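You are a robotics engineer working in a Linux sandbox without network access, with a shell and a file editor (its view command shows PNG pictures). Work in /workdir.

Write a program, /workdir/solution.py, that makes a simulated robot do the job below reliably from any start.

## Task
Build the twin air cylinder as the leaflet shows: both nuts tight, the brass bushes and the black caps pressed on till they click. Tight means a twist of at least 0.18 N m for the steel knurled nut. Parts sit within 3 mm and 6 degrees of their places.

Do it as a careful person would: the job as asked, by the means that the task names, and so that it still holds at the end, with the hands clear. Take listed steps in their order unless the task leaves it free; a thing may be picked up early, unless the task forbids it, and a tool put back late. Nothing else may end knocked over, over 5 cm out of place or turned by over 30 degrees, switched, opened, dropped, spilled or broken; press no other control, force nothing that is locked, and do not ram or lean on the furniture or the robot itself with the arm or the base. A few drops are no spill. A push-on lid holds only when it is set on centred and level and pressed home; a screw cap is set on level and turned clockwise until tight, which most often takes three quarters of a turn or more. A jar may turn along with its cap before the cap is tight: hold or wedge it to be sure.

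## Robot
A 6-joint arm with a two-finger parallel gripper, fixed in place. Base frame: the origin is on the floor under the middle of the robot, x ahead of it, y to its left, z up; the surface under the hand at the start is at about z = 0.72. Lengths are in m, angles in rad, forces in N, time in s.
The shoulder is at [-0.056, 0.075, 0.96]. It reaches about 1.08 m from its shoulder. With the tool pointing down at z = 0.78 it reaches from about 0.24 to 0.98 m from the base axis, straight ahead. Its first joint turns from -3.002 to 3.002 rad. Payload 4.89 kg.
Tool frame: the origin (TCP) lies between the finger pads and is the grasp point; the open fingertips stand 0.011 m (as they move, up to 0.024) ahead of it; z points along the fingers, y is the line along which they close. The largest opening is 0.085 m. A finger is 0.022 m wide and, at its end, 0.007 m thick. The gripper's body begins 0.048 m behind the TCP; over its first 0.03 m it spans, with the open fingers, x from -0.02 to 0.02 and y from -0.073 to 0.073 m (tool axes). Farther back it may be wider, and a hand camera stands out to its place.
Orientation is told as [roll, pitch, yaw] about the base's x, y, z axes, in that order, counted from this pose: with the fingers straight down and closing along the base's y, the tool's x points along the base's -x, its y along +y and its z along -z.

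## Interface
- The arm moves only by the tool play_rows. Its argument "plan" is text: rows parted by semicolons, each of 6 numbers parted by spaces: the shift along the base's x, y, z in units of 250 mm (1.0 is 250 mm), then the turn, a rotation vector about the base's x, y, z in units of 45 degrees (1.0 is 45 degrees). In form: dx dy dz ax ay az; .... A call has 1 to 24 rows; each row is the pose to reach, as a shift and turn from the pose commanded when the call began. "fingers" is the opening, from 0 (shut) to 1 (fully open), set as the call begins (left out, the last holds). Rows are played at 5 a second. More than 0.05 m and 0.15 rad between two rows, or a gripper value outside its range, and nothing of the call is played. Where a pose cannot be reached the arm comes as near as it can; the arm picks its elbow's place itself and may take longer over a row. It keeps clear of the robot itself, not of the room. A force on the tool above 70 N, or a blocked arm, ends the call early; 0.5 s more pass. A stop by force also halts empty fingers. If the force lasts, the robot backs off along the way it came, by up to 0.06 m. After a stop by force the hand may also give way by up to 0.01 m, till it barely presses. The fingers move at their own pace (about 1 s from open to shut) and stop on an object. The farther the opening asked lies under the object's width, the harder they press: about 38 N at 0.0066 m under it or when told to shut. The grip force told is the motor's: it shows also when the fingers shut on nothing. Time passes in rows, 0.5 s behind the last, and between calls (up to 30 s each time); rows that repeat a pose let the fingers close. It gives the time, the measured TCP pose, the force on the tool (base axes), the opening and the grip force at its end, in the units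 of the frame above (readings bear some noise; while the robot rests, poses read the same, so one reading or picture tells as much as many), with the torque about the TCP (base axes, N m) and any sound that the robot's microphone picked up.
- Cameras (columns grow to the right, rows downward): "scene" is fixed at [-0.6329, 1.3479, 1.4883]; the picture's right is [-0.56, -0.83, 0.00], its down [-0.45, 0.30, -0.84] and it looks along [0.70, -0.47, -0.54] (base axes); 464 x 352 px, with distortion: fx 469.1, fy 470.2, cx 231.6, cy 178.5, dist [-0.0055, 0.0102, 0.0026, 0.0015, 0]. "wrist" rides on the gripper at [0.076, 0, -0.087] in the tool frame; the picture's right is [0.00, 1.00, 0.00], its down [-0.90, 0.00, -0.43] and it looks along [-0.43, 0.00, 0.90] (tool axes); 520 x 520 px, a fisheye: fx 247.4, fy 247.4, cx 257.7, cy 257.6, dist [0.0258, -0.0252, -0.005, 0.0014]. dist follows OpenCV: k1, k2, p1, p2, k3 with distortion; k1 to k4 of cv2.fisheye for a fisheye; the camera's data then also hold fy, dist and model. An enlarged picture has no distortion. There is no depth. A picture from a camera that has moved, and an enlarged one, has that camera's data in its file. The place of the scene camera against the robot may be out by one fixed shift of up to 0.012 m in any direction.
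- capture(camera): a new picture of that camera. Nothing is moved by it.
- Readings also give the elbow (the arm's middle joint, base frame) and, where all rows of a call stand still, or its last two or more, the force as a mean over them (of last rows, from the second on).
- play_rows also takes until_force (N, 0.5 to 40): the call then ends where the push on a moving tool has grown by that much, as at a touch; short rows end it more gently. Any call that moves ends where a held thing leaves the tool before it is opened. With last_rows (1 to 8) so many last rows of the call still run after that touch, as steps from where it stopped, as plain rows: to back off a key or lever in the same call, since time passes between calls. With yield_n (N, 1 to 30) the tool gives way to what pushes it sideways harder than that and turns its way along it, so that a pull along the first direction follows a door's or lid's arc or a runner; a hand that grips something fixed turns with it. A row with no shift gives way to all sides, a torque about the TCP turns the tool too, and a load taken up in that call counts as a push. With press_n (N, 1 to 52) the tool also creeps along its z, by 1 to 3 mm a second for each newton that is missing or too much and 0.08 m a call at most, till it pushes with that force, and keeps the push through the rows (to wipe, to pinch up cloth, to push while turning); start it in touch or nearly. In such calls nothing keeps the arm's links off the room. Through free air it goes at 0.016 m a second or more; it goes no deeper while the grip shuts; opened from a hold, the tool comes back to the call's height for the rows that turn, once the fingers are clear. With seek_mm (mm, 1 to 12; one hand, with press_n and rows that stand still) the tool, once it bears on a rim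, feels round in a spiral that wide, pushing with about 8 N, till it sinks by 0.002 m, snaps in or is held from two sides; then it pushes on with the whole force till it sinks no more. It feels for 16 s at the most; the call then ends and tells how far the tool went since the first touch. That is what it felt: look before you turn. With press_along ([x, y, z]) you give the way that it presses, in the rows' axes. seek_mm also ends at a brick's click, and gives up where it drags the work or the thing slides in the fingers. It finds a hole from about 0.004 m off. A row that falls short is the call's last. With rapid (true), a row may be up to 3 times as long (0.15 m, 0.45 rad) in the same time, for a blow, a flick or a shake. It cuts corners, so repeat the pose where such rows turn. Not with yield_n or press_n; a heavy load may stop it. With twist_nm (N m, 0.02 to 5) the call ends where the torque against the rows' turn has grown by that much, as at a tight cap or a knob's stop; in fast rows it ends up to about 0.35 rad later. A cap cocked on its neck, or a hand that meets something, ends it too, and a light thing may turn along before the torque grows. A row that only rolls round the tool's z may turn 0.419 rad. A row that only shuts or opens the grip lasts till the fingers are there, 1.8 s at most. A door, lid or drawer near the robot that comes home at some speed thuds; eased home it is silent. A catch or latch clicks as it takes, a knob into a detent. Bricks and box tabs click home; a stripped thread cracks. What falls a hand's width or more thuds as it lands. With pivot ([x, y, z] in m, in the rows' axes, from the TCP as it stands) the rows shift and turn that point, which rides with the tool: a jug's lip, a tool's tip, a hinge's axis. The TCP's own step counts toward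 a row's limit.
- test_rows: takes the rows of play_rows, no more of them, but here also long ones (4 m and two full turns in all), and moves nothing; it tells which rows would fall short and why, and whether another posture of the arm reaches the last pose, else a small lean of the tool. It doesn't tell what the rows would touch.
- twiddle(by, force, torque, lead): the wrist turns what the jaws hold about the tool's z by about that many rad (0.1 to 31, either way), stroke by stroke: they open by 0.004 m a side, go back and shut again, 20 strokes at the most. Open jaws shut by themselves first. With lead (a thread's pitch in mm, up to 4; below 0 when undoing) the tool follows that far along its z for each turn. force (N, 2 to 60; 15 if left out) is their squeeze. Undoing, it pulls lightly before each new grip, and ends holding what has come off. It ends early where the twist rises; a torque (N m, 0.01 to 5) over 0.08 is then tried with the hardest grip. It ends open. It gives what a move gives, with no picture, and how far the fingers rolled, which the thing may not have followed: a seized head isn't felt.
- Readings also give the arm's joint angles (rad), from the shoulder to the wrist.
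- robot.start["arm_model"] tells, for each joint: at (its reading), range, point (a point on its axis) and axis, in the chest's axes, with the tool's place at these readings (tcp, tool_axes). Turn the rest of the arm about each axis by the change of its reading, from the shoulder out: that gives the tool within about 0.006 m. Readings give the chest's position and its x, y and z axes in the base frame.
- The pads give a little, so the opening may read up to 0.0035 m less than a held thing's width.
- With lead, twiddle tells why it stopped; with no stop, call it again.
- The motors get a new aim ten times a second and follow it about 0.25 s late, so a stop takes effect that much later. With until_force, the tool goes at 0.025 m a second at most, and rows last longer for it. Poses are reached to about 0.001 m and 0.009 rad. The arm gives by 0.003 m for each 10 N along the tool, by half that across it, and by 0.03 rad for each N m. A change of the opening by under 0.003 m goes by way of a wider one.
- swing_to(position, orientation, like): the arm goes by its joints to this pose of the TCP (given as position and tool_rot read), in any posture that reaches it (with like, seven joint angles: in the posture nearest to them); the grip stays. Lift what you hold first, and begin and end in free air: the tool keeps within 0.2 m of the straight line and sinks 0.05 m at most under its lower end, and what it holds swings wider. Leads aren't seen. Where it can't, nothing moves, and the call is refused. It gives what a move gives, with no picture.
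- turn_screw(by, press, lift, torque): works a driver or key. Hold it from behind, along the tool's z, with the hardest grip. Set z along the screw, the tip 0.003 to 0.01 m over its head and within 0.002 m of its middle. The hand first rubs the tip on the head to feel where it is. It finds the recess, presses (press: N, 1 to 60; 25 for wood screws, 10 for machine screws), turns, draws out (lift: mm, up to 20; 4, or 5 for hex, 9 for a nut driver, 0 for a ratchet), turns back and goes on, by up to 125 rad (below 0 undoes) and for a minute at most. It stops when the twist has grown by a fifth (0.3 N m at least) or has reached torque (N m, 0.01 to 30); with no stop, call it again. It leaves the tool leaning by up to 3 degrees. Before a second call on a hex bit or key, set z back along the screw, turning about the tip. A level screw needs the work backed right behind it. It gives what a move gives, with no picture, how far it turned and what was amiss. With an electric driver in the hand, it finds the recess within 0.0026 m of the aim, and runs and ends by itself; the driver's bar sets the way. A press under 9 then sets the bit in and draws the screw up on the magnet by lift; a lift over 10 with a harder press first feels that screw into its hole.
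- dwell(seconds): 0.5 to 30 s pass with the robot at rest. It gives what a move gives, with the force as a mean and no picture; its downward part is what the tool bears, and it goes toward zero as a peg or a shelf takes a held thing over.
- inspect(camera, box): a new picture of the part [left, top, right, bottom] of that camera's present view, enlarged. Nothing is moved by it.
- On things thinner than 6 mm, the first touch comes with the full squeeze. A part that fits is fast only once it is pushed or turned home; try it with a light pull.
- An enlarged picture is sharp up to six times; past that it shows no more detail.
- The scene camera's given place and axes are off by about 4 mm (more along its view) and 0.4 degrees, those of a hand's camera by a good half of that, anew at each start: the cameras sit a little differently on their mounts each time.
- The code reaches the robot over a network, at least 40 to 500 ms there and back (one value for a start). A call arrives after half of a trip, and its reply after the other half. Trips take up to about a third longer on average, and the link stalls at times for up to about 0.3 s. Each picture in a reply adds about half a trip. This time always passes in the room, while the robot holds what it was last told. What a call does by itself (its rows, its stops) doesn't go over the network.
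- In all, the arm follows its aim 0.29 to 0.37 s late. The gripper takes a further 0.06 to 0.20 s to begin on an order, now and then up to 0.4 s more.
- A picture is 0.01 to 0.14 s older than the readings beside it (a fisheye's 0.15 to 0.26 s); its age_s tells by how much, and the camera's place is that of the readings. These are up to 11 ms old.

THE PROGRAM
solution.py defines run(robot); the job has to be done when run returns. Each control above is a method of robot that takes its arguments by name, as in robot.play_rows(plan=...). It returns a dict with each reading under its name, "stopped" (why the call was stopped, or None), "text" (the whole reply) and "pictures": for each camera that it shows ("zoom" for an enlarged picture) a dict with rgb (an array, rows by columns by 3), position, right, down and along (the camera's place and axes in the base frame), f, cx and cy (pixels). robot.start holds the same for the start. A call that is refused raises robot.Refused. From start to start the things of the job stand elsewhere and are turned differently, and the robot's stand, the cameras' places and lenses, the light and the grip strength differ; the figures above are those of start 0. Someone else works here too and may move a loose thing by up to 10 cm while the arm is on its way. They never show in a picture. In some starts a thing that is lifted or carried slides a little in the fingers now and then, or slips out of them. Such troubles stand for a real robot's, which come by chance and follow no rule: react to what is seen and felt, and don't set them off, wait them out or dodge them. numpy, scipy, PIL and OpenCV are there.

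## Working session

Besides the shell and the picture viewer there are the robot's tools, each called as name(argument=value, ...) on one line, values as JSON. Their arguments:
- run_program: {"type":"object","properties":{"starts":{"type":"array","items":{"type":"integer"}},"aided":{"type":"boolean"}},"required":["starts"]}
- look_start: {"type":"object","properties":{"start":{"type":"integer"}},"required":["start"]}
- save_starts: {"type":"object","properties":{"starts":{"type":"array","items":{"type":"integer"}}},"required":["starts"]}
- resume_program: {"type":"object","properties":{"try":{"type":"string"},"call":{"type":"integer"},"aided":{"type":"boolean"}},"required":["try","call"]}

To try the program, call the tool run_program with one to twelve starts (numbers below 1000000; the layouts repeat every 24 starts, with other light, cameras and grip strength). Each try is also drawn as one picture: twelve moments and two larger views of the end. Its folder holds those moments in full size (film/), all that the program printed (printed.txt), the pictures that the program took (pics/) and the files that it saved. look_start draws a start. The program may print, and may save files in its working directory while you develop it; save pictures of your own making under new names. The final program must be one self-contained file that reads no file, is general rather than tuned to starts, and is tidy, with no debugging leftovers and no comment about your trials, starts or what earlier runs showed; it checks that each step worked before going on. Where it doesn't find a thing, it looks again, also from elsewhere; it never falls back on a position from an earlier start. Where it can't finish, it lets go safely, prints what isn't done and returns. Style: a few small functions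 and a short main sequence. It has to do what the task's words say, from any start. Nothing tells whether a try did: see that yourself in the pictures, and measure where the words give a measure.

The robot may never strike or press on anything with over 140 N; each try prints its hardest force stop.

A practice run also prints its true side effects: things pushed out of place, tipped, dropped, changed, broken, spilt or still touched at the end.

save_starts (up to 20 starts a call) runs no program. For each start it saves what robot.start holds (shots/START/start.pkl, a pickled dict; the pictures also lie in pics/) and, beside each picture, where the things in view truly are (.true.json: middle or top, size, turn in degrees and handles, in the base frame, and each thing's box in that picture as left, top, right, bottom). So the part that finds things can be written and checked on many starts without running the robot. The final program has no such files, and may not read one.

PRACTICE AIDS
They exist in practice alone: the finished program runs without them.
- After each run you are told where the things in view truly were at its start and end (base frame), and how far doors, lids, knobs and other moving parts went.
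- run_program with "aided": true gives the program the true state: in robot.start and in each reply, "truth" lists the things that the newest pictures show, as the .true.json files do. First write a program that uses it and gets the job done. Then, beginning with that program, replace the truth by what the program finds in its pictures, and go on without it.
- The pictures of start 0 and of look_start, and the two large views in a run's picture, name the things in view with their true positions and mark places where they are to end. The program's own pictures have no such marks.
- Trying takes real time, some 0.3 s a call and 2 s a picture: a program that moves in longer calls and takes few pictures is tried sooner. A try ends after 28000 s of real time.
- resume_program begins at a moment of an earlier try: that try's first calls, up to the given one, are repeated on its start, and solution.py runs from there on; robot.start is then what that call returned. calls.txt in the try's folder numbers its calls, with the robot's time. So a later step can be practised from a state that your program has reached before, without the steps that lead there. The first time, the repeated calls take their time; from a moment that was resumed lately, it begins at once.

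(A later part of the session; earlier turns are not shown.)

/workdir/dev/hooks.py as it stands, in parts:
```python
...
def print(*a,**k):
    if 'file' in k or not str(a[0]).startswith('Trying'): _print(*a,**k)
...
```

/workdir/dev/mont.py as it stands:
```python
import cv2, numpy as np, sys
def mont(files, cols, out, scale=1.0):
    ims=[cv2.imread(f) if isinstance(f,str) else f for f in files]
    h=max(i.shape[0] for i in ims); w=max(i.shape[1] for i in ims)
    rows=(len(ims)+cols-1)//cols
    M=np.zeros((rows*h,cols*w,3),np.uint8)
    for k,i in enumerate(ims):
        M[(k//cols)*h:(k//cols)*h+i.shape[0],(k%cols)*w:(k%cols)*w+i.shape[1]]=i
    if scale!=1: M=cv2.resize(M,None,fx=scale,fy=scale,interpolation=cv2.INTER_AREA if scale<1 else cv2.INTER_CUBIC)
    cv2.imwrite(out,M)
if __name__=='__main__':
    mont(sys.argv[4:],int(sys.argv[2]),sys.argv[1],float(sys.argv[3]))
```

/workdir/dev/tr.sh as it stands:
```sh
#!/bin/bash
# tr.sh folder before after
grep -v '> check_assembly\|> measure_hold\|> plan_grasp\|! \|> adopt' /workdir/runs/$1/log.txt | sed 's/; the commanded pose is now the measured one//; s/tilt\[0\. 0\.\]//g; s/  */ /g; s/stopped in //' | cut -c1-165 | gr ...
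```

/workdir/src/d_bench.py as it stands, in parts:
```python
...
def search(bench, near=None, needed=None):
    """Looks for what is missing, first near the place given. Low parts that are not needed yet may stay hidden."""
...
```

```bash
cd /workdir && sed 's/; the commanded pose is now the measured one//; s/tilt\[0\. 0\.\]//g; s/  */ /g; s/stopped in //' runs/020_start8/log.txt | awk -F'[# ]' '$2>=185 && $2<=525' | grep -v "rapid\|play 1 {'fingers\|> check_assembly\|> measure_hold\|> plan_grasp" | sed "s/the twist.*/TW/; s/'//g; s/yaw0.0//" | cut -c1-125 | head -230
```

```text
#185 t386 . play 3 [634.3 578.9 770.9] j2.20 F [0.05, -0.04, 0.1] Tz 0.05 w41.9 
#186 t388 . play 5 {until_force: 7} [633.9 579.2 748.7] j2.20 F [-0.7, -0.2, 0.5] Tz 0.0 w41.9 
#187 t389 grasp [634.1 577.9 749.4]  open42 via None
#188 t391 . play 3 [634.8 578.8 784.9] j2.20 F [-0.4, -0.1, -0.2] Tz 0.02 w27.9 
#188 t391 > line_up nut-76 128.5
#189 t397 . play 24 [597.5 541.3 890.4] j-0.55 F [-0.5, -0.2, -0.9] Tz 0.0 w27.9 
#190 t401 . play 16 [571.5 514.4 913.6] j-2.47 F [0.14, -0.02, -0.52] Tz 0.0 w27.9 
#191 t401 see check_assembly head 0.87 [508.1 558.2 820.9] yaw146.2 d [-0. 0.6 0. ] f064
#192 t401 see measure_hold nut 0.86 [572.1 514.3 885.2] tilt[-8. -0.] yaw175.9 d [ 0.5 -0.1 0.6] f065
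#192 t401 hold [ -0.7 0.1 -28.4] tilt[11. -1.] 
#193 t403 . play 2 [570.4 516.4 887.2] j-2.48 F [-0.1, -0.4, -1.3] Tz 0.02 w27.9 
#194 t404 . swin 1 [570.7 516.5 882.5] j-2.48 F [-0.3, -0.5, -1.0] Tz -0.01 w27.9 
#194 t404 > sink nut-76 128.5
#195 t406 . play 2 {press_n: 6} [570.9 515.9 877.5] j-2.48 F [0.46, -0.79, -0.26] Tz 0.01 w27.4 
#196 t407 . play 2 {press_n: 6} [570.9 516. 877.5] j-2.48 F [-0.82, -1.8, 5.3] Tz 0.0 w27.4 
#196 t407 > start_thread
#197 t412 . play 22 {press_n: 5, twist_nm: 0.15} [571.9 516.1 876.7] j0.53 F [0.0, -0.4, 5.1] Tz 0.05 w27.4 
#197 t412 > let_go 182
#199 t416 . play 4 [570.7 516.1 928.6] j0.53 F [-0.4, -0.1, -0.5] Tz 0.0 w36.8 
#199 t416 > look_on_guide nut-76
#200 t417 . play 1 [570.6 516.2 928.9] j0.53 F [-0.01, -0.33, -0.32] Tz -0.04 w36.8 
#201 t417 see look_on_guide nut 0.80 [571.4 516.1 848.1] yaw146.2 d [0.2 0.1 7.2] f066
#201 t417 see look_on_guide nut 0.80 [571.4 516.1 848.1] yaw146.2 d [0.2 0.1 2.7] f067
#201 t417 see look_on_guide nut 0.81 [571.4 516.1 848.1] yaw146.2 d [ 0.1 0.1 -1.8] f068
#201 t417 > run_down nut-76
#201 t417 > reach_for_nut nut-76
#202 t419 . play 4 {fingers: 0.424} [570.3 516.3 935.2] j0.54 F [-0.13, 0.1, -0.07] Tz 0.05 w36.8 
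#203 t419 see nut_gap nut 0.82 [571.4 516.1 848.1] yaw146.2 d [-0. 0. -0.1] 
#204 t421 . play 3 [572. 516. 901.4] j0.53 F [1.0, -0.9, -0.4] Tz 0.0 w36.8 
#205 t422 . swin 1 [571.2 516.2 896.5] j0.53 F [0.2, 1.1, -0.4] Tz 0.02 w36.8 
#206 t424 . play 3 [571.1 516.1 896.6] j0.53 F [-0.01, -0.13, -0.07] Tz 0.0 w36.8 
#207 t426 . play 4 {until_force: 7} [571.5 517.4 879.7] j0.53 F [0.5, -0.5, -0.7] Tz 0.01 w36.8 
#208 t426 see nut_gap nut 0.88 [571.5 516.1 847.9] yaw146.2 d [ 0.2 -0. -0.2] 
#211 t435 . play 14 {twist_nm: 0.15} [571.1 515.4 878.6] j2.71 F [-3.6, -0.2, -0.4] Tz 0.03 w27.7 
#213 t436 see nut_gap nut 0.84 [571.6 516.3 847.6] yaw146.2 d [ 0. 0.2 -0.3] 
#216 t446 . play 14 {twist_nm: 0.15} [572. 516.7 878.6] j2.70 F [2.4, -0.6, 2.5] Tz 0.04 w27.0 
#218 t447 see nut_gap nut 0.84 [571.6 516.4 846.5] yaw146.2 d [ 0. 0.1 -1.1] 
#221 t456 . play 14 {twist_nm: 0.15} [571.3 516. 877.5] j2.70 F [3.4, 0.7, -0.3] Tz 0.02 w28.0 
#223 t458 see nut_gap nut 0.87 [571.4 516.1 845.1] yaw146.2 d [-0.2 -0.3 -1.5] 
#226 t467 . play 14 {twist_nm: 0.15} [571.3 515.9 876.7] j2.70 F [0.1, -0.1, 3.0] Tz 0.01 w28.1 
#228 t468 see nut_gap nut 0.81 [571.8 516.3 844.5] yaw146.2 d [ 0.3 0.3 -0.6] 
#231 t478 . play 14 {twist_nm: 0.15} [571.5 516.2 875.4] j2.70 F [-0.1, -0.3, 0.3] Tz -0.01 w27.3 
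#233 t479 see nut_gap nut 0.84 [571.6 516.1 843.1] yaw146.2 d [-0.2 -0.3 -1.4] 
#236 t488 . play 14 {twist_nm: 0.15} [571. 515.6 874.6] j2.71 F [-3.4, -2.8, 0.6] Tz 0.04 w27.6 
#238 t490 see nut_gap nut 0.81 [571.5 516.3 842.3] yaw146.2 d [-0. 0.2 -0.9] 
#241 t499 . play 14 {twist_nm: 0.15} [571.8 516.8 873.1] j2.70 F [-0.9, -1.2, 0.1] Tz 0.02 w28.2 
#243 t501 see nut_gap nut 0.83 [571.6 516.5 841. ] yaw146.2 d [ 0. 0.2 -1.3] 
#244 t503 . play 5 [572.2 517. 933.8] j2.70 F [-0.2, 0.4, 0.1] Tz 0.05 w33.2 
#244 t503 == STEP fit nut cpu107
#244 t503 > fit nut+76
#244 t503 > pick_up nut+76
#244 t503 grasp [651.5 483.7 749.4]  open42 via None
#245 t508 . play 14 {fingers: 0.494} [653.1 483. 782.9] j1.55 F [0.3, 0.2, -0.1] Tz -0.02 w42.2 
#246 t508 see pick_up nut 0.84 [651.7 484.6 719.9]  d [0.2 0.9 0. ] f069
#246 t508 see pick_up nut 0.32 [651.7 483.4 739.9]  d [ 0.2 -0.3 0. ] f070
#247 t510 . swin 1 [651.4 484.5 770.4] j1.56 F [0.2, 0.1, -0.5] Tz 0.0 w42.2 
#248 t511 . play 3 [651.3 484.5 770.6] j1.56 F [0.04, 0.2, -0.01] Tz 0.04 w42.2 
#249 t513 . play 5 {until_force: 7} [651.2 485.1 748.9] j1.56 F [0.2, -0.6, -0.5] Tz -0.01 w42.2 
#250 t514 grasp [651.5 483.7 749.4]  open42 via None
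#251 t516 . play 3 [652. 483.8 785.2] j1.56 F [0.4, 0.2, -1.1] Tz 0.0 w27.9 
#251 t516 > line_up nut+76 128.5
#252 t522 . play 24 [527.2 554. 934.5] j-0.74 F [-0.7, -0.1, 0.1] Tz 0.02 w27.9 
#253 t526 . play 15 [446.9 599.3 915.9] j-2.27 F [0.4, 0.2, -0.2] Tz -0.01 w27.9 
#254 t526 see check_assembly head 0.73 [508.5 557.9 820.9] yaw147.0 d [ 0.4 -0.3 0. ] f071
#255 t526 see measure_hold nut 0.89 [447.2 599.1 887.6] tilt[-9. 5.] yaw176.1 d [ 0.8 -0.2 1.2] f072
#255 t526 hold [ -0.2 0.2 -28.3] tilt[ 8. -4.] yaw-0.0
#256 t529 . play 2 [446. 599.8 888.1] j-2.28 F [-0.2, 0.3, -0.7] Tz 0.02 w27.9 
#257 t530 . swin 1 [444.7 599.9 882.3] j-2.28 F [0.1, -0.1, -0.9] Tz -0.03 w27.9 
#257 t530 > sink nut+76 128.5
#258 t532 . play 2 {press_n: 6} [444.9 599.8 877.9] j-2.28 F [0.39, 0.4, -0.1] Tz 0.04 w27.9 
#259 t533 . play 2 {press_n: 6} [444.8 599.8 877.9] j-2.28 F [0.61, 2.82, 3.74] Tz -0.04 w27.9 
#259 t533 > start_thread
#260 t538 . play 22 {press_n: 5, twist_nm: 0.15} [444.2 599.8 877.2] j0.72 F [-2.2, 2.1, 4.5] Tz 0.02 w27.9 
#260 t538 > let_go 182
#262 t541 . play 4 [446.3 599. 927.9] j0.72 F [0.7, 0.4, 0.0] Tz 0.03 w37.0 
#262 t541 > look_on_guide nut+76
#263 t542 . play 1 [446.2 599.4 927.4] j0.72 F [-0.19, -0.28, 0.06] Tz 0.04 w37.0 
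#264 t542 see look_on_guide nut 0.85 [444.8 600.1 847.9] yaw147.0 d [0.1 0.8 7. ] f073
#264 t542 see look_on_guide nut 0.84 [444.8 600.1 847.9] yaw147.0 d [0.1 0.8 2.5] f074
#264 t542 see look_on_guide nut 0.84 [444.8 600.1 847.9] yaw147.0 d [ 0.1 0.8 -2. ] f075
#264 t542 > run_down nut+76
#264 t542 > reach_for_nut nut+76
#265 t545 . play 4 {fingers: 0.424} [446.2 599.8 932.8] j0.72 F [-0.08, -0.14, 0.29] Tz 0.03 w37.0 
#266 t545 see nut_gap nut 0.85 [444.6 600.1 847.8] yaw147.0 d [-0.2 0. -0.1] 
#267 t547 . play 3 [445.6 600. 899.6] j0.72 F [0.4, 0.3, -0.8] Tz 0.0 w37.0 
#268 t548 . swin 1 [444.5 600.2 895.4] j0.72 F [-0.3, 0.3, 0.1] Tz 0.01 w37.0 
#269 t550 . play 3 [444.6 600.3 895.5] j0.72 F [0.02, -0.08, -0.22] Tz 0.01 w37.0 
#270 t551 . play 4 {until_force: 7} [444.9 600.1 879.7] j0.72 F [-0.1, 0.4, -0.4] Tz 0.02 w37.0 
#271 t551 see nut_gap nut 0.87 [444.6 600.2 847.9] yaw147.0 d [-0. 0.1 0.2] 
#274 t560 . play 14 {twist_nm: 0.15, press_n: 5} [444.7 600.2 878.1] j2.70 F [0.2, -0.6, 3.7] Tz 0.06 w27.8 
#276 t561 see nut_gap nut 0.81 [444.7 600.6 847.8] yaw147.0 d [ 0.2 0.4 -0.2] 
#279 t570 . play 14 {twist_nm: 0.15} [444.6 600.5 877. ] j2.70 F [-0.5, -1.8, -0.3] Tz 0.0 w27.6 
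#281 t572 see nut_gap nut 0.84 [444.6 600.3 846.1] yaw147.0 d [-0.2 -0.3 -1.7] 
#284 t582 . play 14 {twist_nm: 0.15} [444.7 600.3 874.9] j2.70 F [0.5, 0.3, 3.3] Tz 0.04 w28.1 
#286 t584 see nut_gap nut 0.84 [444.8 600.2 845.3] yaw147.0 d [ 0.2 -0.1 -0.8] 
#289 t593 . play 14 {twist_nm: 0.15} [445.1 601. 874.2] j2.70 F [1.6, 3.2, 2.5] Tz 0.07 w27.5 
#291 t595 see nut_gap nut 0.85 [445. 600.2 844.4] yaw147.0 d [ 0.2 0. -0.9] 
#294 t603 . play 14 {twist_nm: 0.15} [444.1 599.9 874.1] j0.15 F [-0.8, -0.5, 0.4] Tz -0.09 w27.5 row 8: the torque grew by t
#296 t605 see nut_gap nut 0.84 [444.4 600.2 843.1] yaw147.0 d [-0.6 -0. -1.2] 
#299 t611 . play 14 {twist_nm: 0.15} [444.6 600. 874.5] j-2.10 F [-1.5, -0.3, 0.0] Tz -0.12 w27.2 row 3: the torque grew by t
#301 t612 see nut_gap nut 0.82 [445.1 599.7 843.8] yaw147.0 d [ 0.7 -0.5 0.7] 
#304 t617 . play 14 {twist_nm: 0.15} [444.7 599.9 876.1] j-2.42 F [0.7, 0.4, 0.6] Tz -0.17 w27.1 row 3: the torque grew by th
#306 t618 see nut_gap nut 0.84 [445.1 599.9 843.7] yaw147.0 d [ 0.1 0.2 -0.1] 
#309 t622 . play 14 {twist_nm: 0.15} [445. 600. 875.7] j-2.21 F [1.2, 1.0, 0.1] Tz -0.18 w27.2 row 3: the torque grew by the 
#311 t624 see nut_gap nut 0.83 [444.9 599.9 843.7] yaw147.0 d [-0.2 0. 0. ] 
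#314 t629 . play 14 {twist_nm: 0.15} [445.1 600.3 875.9] j-2.62 F [0.2, 0.5, 1.2] Tz -0.18 w27.2 row 2: the torque grew by th
#316 t630 see nut_gap nut 0.83 [444.8 600.1 843.4] yaw147.0 d [-0.1 0.2 -0.3] 
#319 t634 . play 14 {twist_nm: 0.15} [444.4 600. 875.5] j-2.45 F [0.7, 0.4, -0.1] Tz -0.16 w27.1 row 3: the torque grew by th
#321 t636 see nut_gap nut 0.82 [445.1 600. 843.9] yaw147.0 d [ 0.3 -0.1 0.5] 
#324 t640 . play 14 {twist_nm: 0.15} [444.5 599.9 876.5] j-2.27 F [0.3, -0.6, 0.3] Tz -0.09 w27.5 row 3: the torque grew by t
#326 t642 see nut_gap nut 0.83 [445. 599.7 843.7] yaw147.0 d [-0.1 -0.3 -0.3] 
#329 t646 . play 14 {twist_nm: 0.15} [444.5 600. 875.8] j-2.24 F [-0.8, 0.4, -0.5] Tz -0.17 w27.5 row 3: the torque grew by t
#331 t648 see nut_gap nut 0.85 [445.1 599.7 844. ] yaw147.0 d [ 0.1 -0. 0.3] 
#334 t652 . play 14 {twist_nm: 0.15} [445.6 600.3 876.1] j-2.63 F [0.7, -0.1, 0.8] Tz -0.16 w27.4 row 2: the torque grew by t
#336 t654 see nut_gap nut 0.82 [445.1 600.1 844. ] yaw147.0 d [0. 0.4 0. ] 
#339 t658 . play 14 {twist_nm: 0.15} [444.9 599.9 876.2] j-2.47 F [1.2, 0.7, 0.2] Tz -0.21 w27.2 row 3: the torque grew by th
#340 t660 ! run_down Trouble(the nut does not run down its thread)
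#340 t660 ! fit Trouble(the nut does not run down its thread)
#340 t660 TROUBLE the nut does not run down its thread
#340 t660 > recover
#342 t663 . play 6 [444. 599.6 936. ] j-2.51 F [0.3, -0.7, 0.0] Tz 0.06 w38.8 
#342 t663 > search
#343 t667 . play 9 {fingers: 1.0} [ 377.1 641. 1071.1] j-1.67 F [-0.18, 0.01, 0.43] Tz 0.04 w85.4 
#343 t667 > scan
#344 t667 > fit nut+76
#344 t667 > run_down nut+76
#344 t667 > reach_for_nut nut+76
#345 t671 . play 7 {fingers: 0.424} [442.7 600.6 931.8] j-1.69 F [0.65, 0.12, -0.73] Tz -0.04 w36.4 
#346 t671 see nut_gap nut 0.82 [444.5 600. 842.9] yaw147.0 d [-0.7 -0.1 -1.1] 
#347 t673 . play 3 [443.4 598.9 897.8] j-1.69 F [0.5, -0.9, -0.6] Tz -0.01 w36.4 
#348 t674 . swin 1 [445. 599.7 890.6] j-1.68 F [-0.3, -0.6, -0.1] Tz 0.01 w36.4 
#349 t675 . play 3 [444.9 599.7 890.8] j-1.67 F [-0.03, -0.07, 0.1] Tz 0.02 w36.4 
#350 t677 . play 4 {until_force: 7} [444. 599.2 874. ] j-1.67 F [-0.2, 0.0, -0.2] Tz -0.03 w36.4 
#351 t677 see nut_gap nut 0.84 [444.8 599.8 843.6] yaw147.0 d [ 0.3 -0.2 0.7] 
#354 t682 . play 14 {twist_nm: 0.15} [444.6 599.9 875.4] j-2.30 F [-0.6, 0.4, -0.2] Tz -0.06 w27.7 row 3: the torque grew by 
#356 t684 see nut_gap nut 0.83 [445. 599.9 843.5] yaw147.0 d [ 0.2 0.1 -0.1] 
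#359 t688 . play 14 {twist_nm: 0.15} [445.3 599.8 875.8] j-2.22 F [-0.7, 1.0, 0.6] Tz -0.15 w27.5 row 3: the torque grew by t
#361 t690 see nut_gap nut 0.82 [445.3 599.9 843.8] yaw147.0 d [ 0.2 -0. 0.4] 
#364 t695 . play 14 {twist_nm: 0.15} [445.7 600.2 875.9] j-2.55 F [-0.8, 0.2, 1.0] Tz -0.05 w26.9 row 2: the torque grew by t
#366 t696 see nut_gap nut 0.80 [445. 600. 843.8] yaw147.0 d [-0.2 0.1 -0. ] 
#369 t701 . play 14 {twist_nm: 0.15} [444.7 599.8 875.7] j-1.49 F [0.0, -0.4, -0.2] Tz -0.13 w27.3 row 4: the torque grew by 
#371 t702 see nut_gap nut 0.85 [444.6 599.7 843.1] yaw147.0 d [-0.4 -0.2 -0.7] 
#374 t708 . play 14 {twist_nm: 0.15} [444.9 599.8 874.6] j-1.44 F [0.1, -1.5, 0.3] Tz -0.1 w27.1 row 4: the torque grew by th
#376 t709 see nut_gap nut 0.83 [444.8 599.6 843.3] yaw147.0 d [ 0.2 -0.2 0.2] 
#379 t714 . play 14 {twist_nm: 0.15} [444. 600. 875.6] j-2.31 F [1.4, -0.1, -0.2] Tz -0.16 w27.3 row 3: the torque grew by th
#381 t716 see nut_gap nut 0.84 [445.2 599.9 843.1] yaw147.0 d [ 0.4 0.3 -0.2] 
#384 t720 . play 14 {twist_nm: 0.15} [445.1 599.8 875.7] j-2.07 F [-0.1, -0.2, -0.3] Tz -0.15 w27.1 row 3: the torque grew by
#386 t722 see nut_gap nut 0.83 [445. 599.7 843.6] yaw147.0 d [-0.2 -0.2 0.5] 
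#389 t726 . play 14 {twist_nm: 0.15} [445.2 600. 875.8] j-2.44 F [0.0, -0.7, 0.1] Tz -0.2 w27.2 row 3: the torque grew by the
#391 t728 see nut_gap nut 0.80 [445.1 599.9 843.6] yaw147.0 d [ 0.1 0.1 -0.1] 
#394 t732 . play 14 {twist_nm: 0.15} [445.2 599.9 875.2] j-2.15 F [-1.2, -0.9, 0.7] Tz -0.01 w27.0 row 3: the torque grew by 
#396 t734 see nut_gap nut 0.82 [444.9 599.9 843.3] yaw147.0 d [-0.1 0. -0.3] 
#399 t738 . play 14 {twist_nm: 0.15} [445.3 600.4 875.3] j-2.69 F [0.8, 0.3, 1.4] Tz -0.04 w27.0 row 2: the torque grew by th
#401 t740 see nut_gap nut 0.85 [444.7 600.1 842.8] yaw147.0 d [-0.3 0.2 -0.4] 
#404 t744 . play 14 {twist_nm: 0.15} [444.6 600. 875.6] j-2.66 F [0.3, 0.2, -0.5] Tz -0.02 w27.2 row 2: the torque grew by th
#406 t746 see nut_gap nut 0.85 [444.8 600. 843.3] yaw147.0 d [ 0.2 -0.1 0.5] 
#409 t750 . play 14 {twist_nm: 0.15} [445.5 600.2 875.8] j-2.64 F [0.5, 0.4, -0.8] Tz -0.05 w26.9 row 2: the torque grew by t
#411 t751 see nut_gap nut 0.81 [444.9 599.9 843.5] yaw147.0 d [ 0.1 -0.1 0.2] 
#414 t755 . play 14 {twist_nm: 0.15} [444.5 600. 875.2] j-2.62 F [-0.7, -0.1, 0.0] Tz -0.03 w27.5 row 2: the torque grew by t
#416 t756 see nut_gap nut 0.85 [444.9 599.9 843.2] yaw147.0 d [ 0. 0. -0.2] 
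#419 t760 . play 14 {twist_nm: 0.15} [444.8 600. 875.2] j-2.62 F [-0.1, 0.2, 0.0] Tz 0.01 w27.6 row 2: the torque grew by the
#420 t762 ! run_down Trouble(the nut does not run down its thread)
#420 t762 ! fit Trouble(the nut does not run down its thread)
#420 t762 TROUBLE the nut does not run down its thread
#420 t762 > recover
#422 t766 . play 6 [445.3 599.9 935. ] j-2.64 F [0.0, -0.4, 0.8] Tz 0.0 w39.4 
#422 t766 > search
#423 t769 . play 10 {fingers: 1.0} [ 378.5 642.2 1069.5] j-1.65 F [-0.18, -0.14, 0.07] Tz -0.02 w85.3 
#423 t769 > scan
#424 t769 > fit nut+76
#424 t769 > run_down nut+76
#424 t769 > reach_for_nut nut+76
#425 t774 . play 8 {fingers: 0.424} [444.3 600.8 931.4] j-1.66 F [0.32, 0.17, -0.42] Tz 0.03 w36.5 
#426 t774 see nut_gap nut 0.79 [444.2 599.8 842.2] yaw147.0 d [-0.8 -0. -1.1] 
#427 t776 . play 3 [444. 599.9 896.7] j-1.66 F [0.3, 0.4, 0.6] Tz -0.03 w36.5 
#428 t777 . swin 1 [444. 599.7 890. ] j-1.66 F [-0.2, 0.5, 0.0] Tz 0.01 w36.5 
#429 t778 . play 3 [443.9 599.7 890.2] j-1.66 F [0.02, -0.19, 0.02] Tz -0.01 w36.5 
#430 t780 . play 4 {until_force: 7} [443.9 600. 873.6] j-1.66 F [-0.4, -0.6, -0.6] Tz 0.02 w36.5 
#431 t780 see nut_gap nut 0.87 [444.5 599.5 843.1] yaw147.0 d [ 0.3 -0.3 0.9] 
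#434 t785 . play 14 {twist_nm: 0.15} [444.9 599.9 874.7] j-2.60 F [0.8, 1.4, -0.2] Tz -0.09 w27.4 row 2: the torque grew by t
#436 t787 see nut_gap nut 0.83 [444.5 599.7 842.7] yaw147.0 d [ 0. 0.2 -0.4] 
#437 t789 . play 5 [444.9 599.6 935.3] j-2.62 F [-0.9, 0.4, -0.1] Tz 0.01 w33.1 
#437 t789 == STEP tighten nut cpu117
#437 t789 > tighten nut+76
#437 t789 > reach_for_nut nut+76
#438 t791 . play 4 {fingers: 0.424} [443.7 599.8 927.5] j-2.62 F [0.09, 0.26, 0.15] Tz 0.0 w36.0 
#439 t791 see nut_gap nut 0.83 [444.3 599.6 842. ] yaw147.0 d [-0.5 0.3 1.1] 
#440 t793 . play 3 [442.9 599.2 896.2] j-2.62 F [0.8, 0.7, 0.6] Tz 0.01 w36.0 
#441 t794 . swin 1 [444.3 600.2 889.9] j-2.61 F [-0.4, -0.1, 0.0] Tz -0.02 w36.0 
#442 t795 . play 3 [444.2 600.1 890.1] j-2.61 F [-0.11, -0.08, -0.03] Tz 0.01 w36.0 
#443 t797 . play 4 {until_force: 7} [444.6 600.3 874.6] j-2.61 F [-0.2, -0.2, -0.2] Tz -0.01 w36.0 
#446 t800 . play 24 {twist_nm: 0.23} [444.4 599.9 873.6] j-2.67 F [-0.4, -0.6, 0.1] Tz -0.19 w27.2 row 2: the torque grew by 
#447 t803 . play 7 [444.4 599.8 873.6] j-2.34 F [-0.9, 3.5, 1.1] Tz 0.33 w27.2 
#449 t805 see nut_gap nut 0.85 [444.9 599.7 843.3] yaw147.0 d [0.6 0.1 1.3] 
#452 t809 . play 24 {twist_nm: 0.23} [445.3 599.9 876. ] j-2.69 F [0.3, 0.2, 0.4] Tz -0.17 w27.6 row 2: the torque grew by th
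#453 t811 . play 7 [445.3 599.6 875.9] j-2.36 F [1.5, 3.3, 0.2] Tz 0.37 w27.6 
#455 t813 see nut_gap nut 0.83 [445. 599.4 843.3] yaw147.0 d [ 0.1 -0.3 0. ] 
#458 t817 . play 24 {twist_nm: 0.23} [445.9 600.4 875.6] j-2.68 F [0.1, 2.2, -0.5] Tz -0.23 w27.6 row 2: the torque grew by t
#459 t819 . play 7 [445.8 599.9 875.6] j-2.35 F [-0.1, -1.2, 0.0] Tz 0.37 w27.1 
#461 t820 see nut_gap nut 0.87 [444.8 599.7 842.8] yaw147.0 d [-0.3 0.3 -0.5] 
#464 t825 . play 24 {twist_nm: 0.23} [444.1 599.6 874.7] j-2.69 F [-0.2, -0.9, -0.3] Tz -0.16 w27.9 row 2: the torque grew by
#465 t827 . play 7 [444.8 599.6 874.9] j-2.37 F [-1.8, 1.1, -0.9] Tz 0.24 w27.4 
#467 t829 see nut_gap nut 0.85 [444.8 599.5 842.8] yaw147.0 d [ 0. -0.2 -0. ] 
#470 t833 . play 24 {twist_nm: 0.23} [445.8 600.2 875.2] j-2.70 F [0.4, 0.3, -0.4] Tz -0.15 w27.8 row 2: the torque grew by t
#471 t835 . play 7 [445.8 599.7 875.2] j-2.37 F [-0.4, -0.6, 0.5] Tz 0.41 w27.8 
#473 t836 see nut_gap nut 0.82 [444.9 599.6 842.8] yaw147.0 d [ 0.1 0.1 -0. ] 
#476 t842 . play 24 {twist_nm: 0.23} [444.9 599.7 875.1] j-2.48 F [-0.3, 0.0, 0.4] Tz -0.25 w27.5 row 3: the torque grew by t
#477 t844 . play 7 [444.7 599.6 875. ] j-2.15 F [-0.9, 0.1, -0.7] Tz 0.46 w27.5 
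#479 t845 see nut_gap nut 0.81 [444.9 599.5 842.8] yaw147.0 d [ 0.1 -0.1 0.1] 
#479 t845 ! tighten Trouble(the nut does not get tight)
#479 t845 TROUBLE the nut does not get tight
#479 t845 > recover
#481 t849 . play 6 [443.5 598.2 935. ] j-2.15 F [0.1, 0.7, 0.2] Tz -0.03 w39.3 
#481 t849 > search
#482 t852 . play 7 {fingers: 1.0} [ 376.8 641.7 1071.9] j-1.66 F [-0.28, -0.27, 0.58] Tz 0.02 w85.3 
#482 t852 > scan
#483 t852 > tighten nut+76
#483 t852 > reach_for_nut nut+76
#484 t856 . play 8 {fingers: 0.424} [445.5 600. 928.9] j-1.66 F [0.72, -0.16, -0.05] Tz 0.01 w35.8 
#485 t856 see nut_gap nut 0.80 [444.3 599.6 841.7] yaw147.0 d [-0.6 0.1 -1.1] 
#486 t858 . play 3 [444. 599.9 895.5] j-1.66 F [-1.2, -0.5, 0.8] Tz -0.02 w35.8 
#487 t860 . swin 1 [444.7 600. 889.2] j-1.65 F [-1.4, 0.2, -0.2] Tz -0.01 w35.8 
#488 t861 . play 3 [444.6 600. 889.4] j-1.65 F [-0.1, 0.07, -0.02] Tz 0.01 w35.8 
#489 t863 . play 4 {until_force: 7} [443.9 600.2 874.1] j-1.65 F [0.7, -0.4, 0.6] Tz -0.02 w35.8 
#492 t867 . play 24 {twist_nm: 0.23} [443.8 599.6 874.1] j-2.68 F [-0.5, -1.6, -0.5] Tz -0.27 w26.8 row 2: the torque grew by
#493 t869 . play 7 [444. 600. 874.1] j-2.35 F [0.5, -3.2, -0.2] Tz 0.5 w27.3 
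#495 t871 see nut_gap nut 0.87 [445. 599.9 842.5] yaw147.0 d [0.7 0.3 0.8] 
#496 t873 . play 5 [444.3 600.5 934. ] j-2.34 F [0.5, -0.6, 0.2] Tz -0.01 w33.6 
#496 t873 == STEP tighten nut cpu119
#496 t873 > tighten nut-76
```

```bash
cd /workdir && ls runs/020_start8 | grep -v '^f[0-9]' ; python3 - <<'E'
import re,glob
for d in sorted(glob.glob('runs/020_*')):
    L=open(d+'/log.txt').read().splitlines(); out=[]; table=None; last=None; mode=None
    for i,l in enumerate(L):
        m=re.search(r'see check_assembly head \S+ \[\s*\S+\s+\S+\s+([\d.]+)',l)
        if m and table is None: table=float(m.group(1))-101
        m=re.search(r'see nut_gap nut \S+ \[\s*\S+\s+\S+\s+([\d.]+)',l)
        if m:
            last=float(m.group(1))-table-121
            if mode=='t': out.append('%.1f'%last)
        if '== STEP' in l:
            if mode=='r': out.append('rd%.1f |'%last)
            mode='t' if 'tighten' in l else 'r' if 'fit nut' in l else None
            if mode=='t': out.append('|T')
        if mode=='t' and "'twist_nm': 0.23" in l:
            out.append('(%.1f'%(float(re.search(r' j(\S+)',l).group(1))+2.7)+(' Tz%s)'%re.search(r'Tz (\S+)',L[i+1]).group(1) if 'grew' in l else ')'))
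    print(d[9:],' '.join(out))
E
```

```text
calls.txt
col.pkl
film
film.png
log.txt
pics
printed.txt
solution.py
state.pkl
start10 rd0.0 | rd0.2 | |T -0.2 (1.7 Tz0.34) 0.0 |T -0.5 (0.1 Tz0.37) 0.1 |T -0.1 (0.0 Tz0.01) 0.1
start11 rd0.3 | rd1.2 | |T 1.2 (0.1 Tz0.25) 1.8 |T -0.3 (0.1 Tz0.14) 0.0 |T 1.5 (0.0 Tz0.15) 2.1 (0.3 Tz0.35) 2.2 (0.1 Tz0.39) 2.0 (0.0 Tz0.4) 1.8
start15 rd0.0 | rd0.4 | |T 0.5 (2.4) (0.6 Tz0.42) 0.4 |T -0.2 (0.2 Tz0.43) 0.3 |T -0.2 (0.0 Tz0.39) 0.1
start18 rd0.3 | rd1.4 | |T 1.0 (0.9 Tz0.24) 1.2 |T -0.5 (0.2 Tz0.07) -0.2 |T 0.6 (0.2 Tz0.27) 1.0
start21 rd0.3 | rd1.1 | |T 1.0 (0.7 Tz0.26) 1.1 |T -0.4 (0.5 Tz0.09) 0.3 |T 1.0 (0.1 Tz0.24) 1.0
start24 rd-0.3 | rd1.4 | |T 1.1 (1.6 Tz0.22) 1.1 |T -0.8 (0.0 Tz0.09) -0.3 |T 0.8 (0.3 Tz0.26) 1.0
start36 rd0.3 | rd0.2 | |T 0.0 (2.4) (0.8 Tz0.29) -0.2 |T -0.3 (0.3 Tz0.32) -0.1 |T -0.3 (0.0 Tz0.14) -0.4
start41 rd-0.4 | rd1.8 | |T 1.6 (0.4 Tz0.1) 2.0 (2.3 Tz0.25) 1.4 |T -0.6 (0.2 Tz-0.01) -0.4 |T 0.8 (0.1 Tz0.22) 1.3
start44 rd0.1 | rd0.3 | |T -0.2 (0.1 Tz0.21) 0.1 |T -0.1 (0.2 Tz0.36) 0.0 |T -0.6 (0.2 Tz0.27) 0.0
start7 rd0.0 | rd0.4 | |T 0.0 (2.4) (0.2 Tz0.36) 0.1 |T -0.5 (0.2 Tz0.37) 0.0 |T -0.7 (0.0 Tz0.03) -0.3
start8 rd0.1 | rd1.8 | |T 1.1 (0.0 Tz0.33) 2.4 (0.0 Tz0.37) 2.4 (0.0 Tz0.37) 1.9 (0.0 Tz0.24) 1.9 (0.0 Tz0.41) 1.9 (0.2 Tz0.46) 1.9 0.8 (0.0 Tz0.5) 1.6 |T -0.2 (0.0 Tz-0.08) 0.2 |T 0.7 (0.0 Tz0.28) 1.8
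start9 rd-0.4 | rd-0.1 | |T -0.1 (0.5 Tz0.3) 0.2 |T 0.0 (0.2 Tz0.25) -0.2 |T -1.0 (0.0 Tz0.45) -0.1
```

```bash
cd /workdir && dev/tr.sh 020_start41 12 10 | sed -n 22,80p; dev/tr.sh 020_start11 5 8 | head -32; python3 dev/mont.py /tmp/m.png 4 0.5 runs/020_start9/f{216,218,229,231}.jpg
```

```text
#164 t335 see likeness head 0.95 [1023.9 424.1 719.5] tilt[0. 3.] yaw66.5 d [ 3.5 2.2 -9.1] True f053
#164 t335 see likeness head 0.94 [1024. 424.1 719.3] tilt[-0. 2.] yaw66.6 d [ 2.9 0.5 -9.3] True f054
--
#187 t414 > line_up head 101
#188 t417 . play 13 [696.6 414.2 951.7] j2.47 F [-0.59, 0.21, -3.53] Tz -0.05 w42.0 
#189 t417 see check_assembly base 0.92 [697.8 416.2 719.6] yaw62.2 d [ 0.7 -0. 0. ] f063
#190 t417 see measure_hold head 0.93 [696.5 414.2 926. ] tilt[-2. 2.] yaw61.6 d [-0.2 0.2 -0.2] f064
#190 t417 hold [ -0.1 -0.2 -25.7] tilt[3. 1.] yaw180.0
#191 t420 . play 2 [697.9 414.4 925.3] j2.46 F [0.0, 0.5, -4.5] Tz 0.01 w42.0 
#192 t421 . swin 1 [697.9 416.4 921.1] j2.46 F [-1.0, -0.1, -4.2] Tz 0.02 w42.0 
#192 t421 > sink head 101
#193 t427 . play 24 {'press_n': 8} [697.4 416.3 855.5] j2.46 F [-0.44, 0.12, -3.37] Tz -0.07 w42.0 
#194 t428 . play 2 {'press_n': 8} [697.2 416.3 852.9] j2.47 F [-4.56, 0.02, -0.5] Tz -0.2 w42.0 
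#195 t430 . play 2 {'press_n': 8} [697.2 416.3 852.4] j2.47 F [-4.92, -0.9, 1.93] Tz -0.15 w42.0 
#196 t432 . play 2 {'press_n': 8, 'seek_mm': 2} [696.4 416.1 846.2] j2.46 F [-0.76, 0.23, 2.35] Tz -0.02 w42.0 row 2: it sank and bears again, or is held from two si
#196 t432 TROUBLE row 2: it sank and bears again, or is held from two sides
#196 t432 > recover
#197 t435 . play 9 [696.9 417.6 934.2] j2.46 F [0.6, -0.3, -3.8] Tz 0.0 w42.0 
#197 t435 > search
#197 t435 > set_aside
#197 t435 > put_down
#198 t440 . play 14 [880. 245.1 776.2] j2.49 F [0.1, 0.3, -3.3] Tz 0.0 w42.0 
#199 t440 see measure_hold head 0.91 [879.9 245.1 750.7] tilt[15. 17.] yaw45.0 d [-0. -0.1 0.1] f065
#199 t440 hold [ -0. -0.2 -25.5] tilt[-17. 4.] yaw179.9
#200 t442 . play 3 [880.9 245. 755.7] j2.48 F [0.5, 0.3, -3.5] Tz -0.02 w42.0 
#201 t443 . play 3 {'press_n': 5} [881. 245.1 749. ] j2.48 F [-0.1, -0.02, -3.6] Tz -0.01 w42.0 
--
#487 t982 > look_on_guide cap-26
#488 t983 . play 1 [686.6 393.4 926.1] j-0.70 F [-0.05, 0.06, 0.18] Tz 0.01 w30.7 
#489 t983 see look_on_guide cap 0.97 [685.7 393.6 881.8] yaw61.5 d [0.1 0.4 0.2] f117
#489 t983 see look_on_guide cap 0.97 [685.7 393.6 881.8] yaw61.5 d [ 0.1 0.4 -4.8] f118
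#489 t983 see look_on_guide cap 0.97 [685.7 393.6 881.8] yaw61.5 d [ 0.1 0.4 -9.8] f119
#489 t983 == STEP fit cap cpu142
#489 t983 > fit cap+26
#489 t983 > pick_up cap+26
#489 t983 grasp [1078.1 244.5 749. ] tilt[558. 322.] yaw30.0 open36 via [880.4 246.1 719.6] yaw45.0
#490 t990 . play 22 {'fingers': 0.424} [1080.1 244. 782.5] j-0.39 F [-0.3, -0.2, 0.6] Tz -0.01 w36.0 
#491 t990 see pick_up cap 0.97 [1086.1 249.1 719.6] yaw0.0 d [0.7 0.4 0. ] f120
#491 t990 see pick_up cap 0.42 [1081.1 246.6 738.6] yaw0.0 d [-4.3 -2.1 0. ] f121
#491 t990 TROUBLE the cap calls for another grasp
#491 t990 > recover
#492 t993 . play 1 {'fingers': 0.494} [1080. 244. 782.6] j-0.39 F [0.19, 0.02, 0.29] Tz -0.02 w41.9 
#493 t996 . play 15 [1073.5 243.2 931.4] j-0.39 F [0.1, 0.5, 0.7] Tz 0.0 w41.9 
#493 t996 > search
#494 t1002 . play 19 {'fingers': 1.0} [ 837.1 245.6 1066.2] j-1.67 F [-0.42, -0.14, 0.27] Tz 0.02 w84.9 
#494 t1002 > scan
#495 t1002 > fit cap+26
#495 t1002 > pick_up cap+26
#495 t1002 grasp [1078. 247. 749.] tilt[622. 167.] yaw15.0 open36 via [880.4 246.1 719.6] yaw90.0
#496 t1010 . play 23 {'fingers': 0.424} [1076.5 247.2 780.7] j-0.14 F [0.4, -0.9, -0.1] Tz -0.01 w36.7 
#177 t343 > pick_up nut-76
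#177 t343 grasp [993.4 352.9 751.1] tilt[420. 113.] yaw15.0 open42 via [792.8 377.4 719.1] yaw-60.0
#178 t354 . play 20 {'fingers': 0.494} [991.2 353.8 784.1] j-0.03 F [0.5, -0.6, 1.2] Tz -0.01 w41.7 
#179 t354 see pick_up nut 0.04 [998.9 354.3 719.1] yaw0.0 d [ 0.2 -0.1 0. ] f058
#179 t354 see pick_up nut 0.07 [1003.8 347.1 739.1] yaw0.0 d [ 5.1 -7.3 0. ] f059
#179 t354 TROUBLE the nut is not where it should be
#179 t354 > recover
#180 t356 . play 1 {'fingers': 0.561} [991.1 353.8 784.3] j-0.03 F [-0.18, 0.0, 0.03] Tz -0.03 w47.9 
#181 t360 . play 15 [990.1 353.8 930. ] j-0.03 F [-0.4, -0.6, 0.5] Tz -0.03 w47.9 
#181 t360 > search nut-76
#182 t365 . play 19 {'fingers': 1.0} [ 798.7 345.2 1066.3] j-1.66 F [-0.18, -0.25, 0.03] Tz 0.03 w84.8 
#182 t365 > scan
#184 t365 see likeness nut 0.54 [1056. 333.5 739.1] yaw0.0 d [0.5 0.9 0. ] True f060
#184 t365 see likeness nut 0.83 [1053.5 332.7 719.1] yaw0.0 d [-2. 0.1 0. ] True f061
--
#184 t365 > pick_up nut-76
#184 t365 grasp [1046.4 325.6 750.2] tilt[456. 456.] yaw45.0 open37 via [792.8 377.4 719.1] yaw120.0
#185 t378 . play 20 {'fingers': 0.435} [1045.8 324.3 782.4] j-0.57 F [0.2, -0.1, 0.3] Tz 0.01 w36.7 
#186 t378 see pick_up nut 0.82 [1054.8 333.7 719.1] yaw0.0 d [1.3 1.1 0. ] f062
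#186 t378 see pick_up nut 0.43 [1059.1 339. 739.1] yaw0.0 d [5.6 6.3 0. ] f063
#186 t378 TROUBLE the nut calls for another grasp
#186 t378 > recover
#187 t380 . play 1 {'fingers': 0.502} [1045.8 324.3 782.5] j-0.57 F [-0.16, -0.14, -0.04] Tz -0.01 w42.9 
#188 t383 . play 15 [1041.3 322.7 931.2] j-0.57 F [0.1, -0.1, -0.5] Tz 0.03 w42.9 
#188 t383 > search
#189 t388 . play 16 {'fingers': 1.0} [ 817.6 314.4 1064.4] j-1.66 F [-0.69, -0.43, 0.58] Tz 0.0 w85.0 
#189 t388 > scan
#190 t388 > fit nut-76
#190 t388 > pick_up nut-76
--
#362 t682 see nut_gap nut 0.89 [686.1 297.2 842.8] yaw121.4 d [-0. -0.1 0.1] 
#363 t684 . play 3 {'rapid': True} [686.6 297. 874. ] j-2.71 F [-0.7, 0.6, -0.3] Tz 0.0 w32.9 
```

View /tmp/m.png

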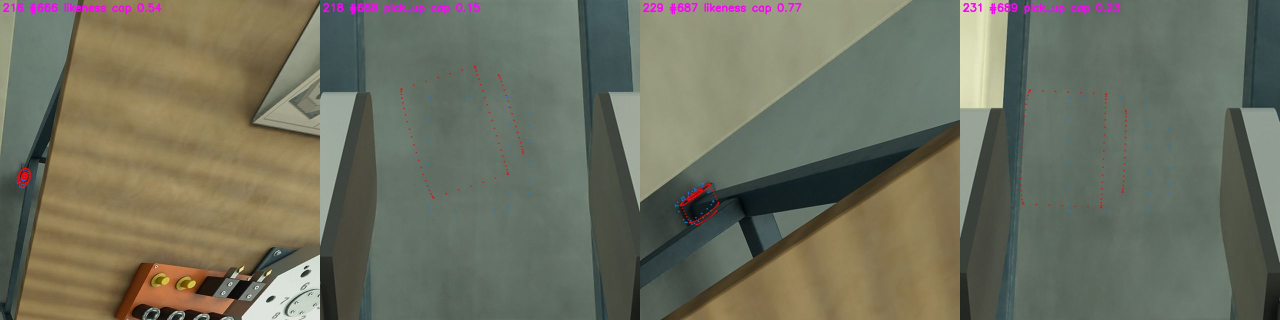

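```bash
cd /workdir && python3 - <<'E'
import re,glob
for d in sorted(glob.glob('runs/020_*'))+sorted(glob.glob('runs/019_*')):
    L=open(d+'/log.txt').read().splitlines(); out=[]; mode=None
    tz=lambda l: re.search(r'Tz (\S+)',l).group(1)
    for i,l in enumerate(L):
        if '== STEP' in l:
            mode='t' if 'tighten' in l else None
            if mode=='t': out.append('|')
        if mode=='t' and "'twist_nm': 0.23" in l:
            out.append('(%.2f %s %s'%(float(re.search(r' j(\S+)',l).group(1))+2.7,tz(L[i-1]),tz(l))+(' %s)'%tz(L[i+1]) if 'grew' in l else ')'))
    if out: print(d[5:],' '.join(out)[:230])
E
grep -n -i -A14 "twist_nm.*0.23" runs/020_start15/calls.txt | head -30 | cut -c1-250
```

```text
020_start10 | (1.74 0.0 -0.19 0.34) | (0.07 -0.02 -0.21 0.37) | (0.02 0.03 -0.09 0.01)
020_start11 | (0.07 -0.02 -0.1 0.25) | (0.13 -0.13 -0.16 0.14) | (0.03 0.0 -0.2 0.15) (0.30 -0.03 -0.17 0.35) (0.08 0.02 -0.3 0.39) (0.00 0.03 -0.06 0.4)
020_start15 | (2.40 0.01 0.04) (0.55 0.02 -0.22 0.42) | (0.18 -0.01 -0.12 0.43) | (0.02 0.04 -0.27 0.39)
020_start18 | (0.86 0.02 -0.19 0.24) | (0.18 -0.03 0.0 0.07) | (0.18 -0.01 -0.19 0.27)
020_start21 | (0.70 0.0 -0.2 0.26) | (0.46 0.03 -0.03 0.09) | (0.05 0.01 -0.22 0.24)
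020_start24 | (1.55 0.03 -0.11 0.22) | (0.03 0.03 -0.16 0.09) | (0.33 0.02 -0.2 0.26)
020_start36 | (2.40 0.02 0.04) (0.77 -0.02 -0.18 0.29) | (0.30 0.0 -0.03 0.32) | (0.01 0.02 -0.16 0.14)
020_start41 | (0.36 0.02 -0.17 0.1) (2.28 0.01 -0.19 0.25) | (0.18 -0.07 0.02 -0.01) | (0.05 0.03 -0.19 0.22)
020_start44 | (0.14 -0.01 -0.18 0.21) | (0.18 0.02 -0.21 0.36) | (0.18 -0.01 -0.32 0.27)
020_start7 | (2.40 0.02 0.07) (0.22 0.0 -0.12 0.36) | (0.23 -0.05 -0.29 0.37) | (0.01 0.07 -0.1 0.03)
020_start8 | (0.03 0.0 -0.19 0.33) (0.01 0.04 -0.17 0.37) (0.02 0.0 -0.23 0.37) (0.01 0.03 -0.16 0.24) (0.00 0.05 -0.15 0.41) (0.22 0.05 -0.25 0.46) (0.02 0.05 -0.27 0.5) | (0.03 0.15 -0.12 -0.08) | (0.03 -0.01 -0.26 0.28)
020_start9 | (0.52 0.0 -0.14 0.3) | (0.15 0.01 -0.3 0.25) | (0.02 0.04 -0.35 0.45)
019_start25 | (0.09 -0.05 -0.18 0.01) | (0.10 0.02 -0.14 0.34) | (0.01 0.04 -0.33 0.41)
019_start26 | (2.40 0.0 0.04) (1.15 -0.01 -0.1 0.29) | (0.98 0.02 -0.06 0.28) | (0.35 0.05 -0.14 0.1)
019_start31 | (2.40 -0.03 0.06) (0.20 0.02 -0.14 0.05) | (1.28 0.02 -0.14 0.27) | (0.05 -0.02 -0.25 0.19)
019_start33 | (2.40 0.03 0.04) (2.40 -0.02 0.02) (2.40 0.02 0.02) (2.40 -0.02 0.04) (2.29 -0.03 -0.07 0.11) (1.20 0.02 -0.09 0.17) (0.14 0.03 -0.04 0.22) (0.14 -0.04 -0.07 0.17) (0.14 -0.02 -0.05 0.16) (0.14 0.01 -0.04 0.2) (0.14 0.02 -0.02 0
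019_start34 | (2.40 -0.03 0.04) (2.40 -0.01 0.05) (2.40 -0.02 0.05) (2.40 0.02 0.01) (2.40 0.01 0.15) (1.41 0.0 -0.05 0.18) (0.59 0.02 -0.08 0.11) (0.08 -0.02 -0.09 0.12) (0.08 -0.02 -0.05 0.08) (0.08 -0.01 -0.09 0.09) (0.08 -0.03 -0.1 0.09) 
019_start39 | (2.40 0.01 0.0) (1.00 0.03 -0.14 0.43) | (0.31 -0.01 -0.19 0.22) | (0.04 -0.04 -0.39 0.44)
019_start42 | (0.87 0.01 -0.24 0.35) | (0.02 0.02 -0.2 0.19) | (0.13 -0.01 -0.32 0.29)
```

```bash
cd /workdir && cat runs/*/log.txt runs/*/printed.txt 2>/dev/null | grep -o "stopped in row.*" | sed 's/row [0-9]*/row N/; s/[0-9][0-9.]*/N/g' | cut -c1-130 | sort | uniq -c | sort -rn | head -20; grep -h "seek_mm" runs/*/log.txt | cut -c1-230 | head -20; grep -h '!!' runs/*/log.txt | cut -c1-200 | head
```

```text
    254 stopped in row N: the torque grew by the amount asked; the commanded pose is now the measured one
     59 stopped in row N: the held thing left the tool; the commanded pose is now the measured one
     45 stopped in row N: the held thing left the tool; the commanded pose is now the measured one')
     13 stopped in row N: the force on the tool changed by as much as was asked; the commanded pose now lies on the row's line, as far alo
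     10 stopped in row N': 'the torque grew by the amount asked; the commanded pose is now the measured one'}
      2 stopped in row N: the arm was blocked (forearm on something outside); the commanded pose is now the measured one')
      2 stopped in row N: the arm was blocked (forearm on something outside); the commanded pose is now the measured one
      2 stopped in row N: it sank and bears again, or is held from two sides; the commanded pose is now the measured one')
      2 stopped in row N: it sank and bears again, or is held from two sides; the commanded pose is now the measured one
      1 stopped in row N: the torque grew by the amount asked; the commanded pose is now the measured one N
      1 stopped in row N: the held thing left the tool; the commanded pose is now the measured one {'mean force': [-N, -N, N], "joints all
#196 t432      . play 2 {'press_n': 8, 'seek_mm': 2} [696.4 416.1 846.2] j2.46 F [-0.76, 0.23, 2.35] Tz -0.02 w42.0  stopped in row 2: it sank and bears again, or is held from two sides; the commanded pose is now the measured one
```

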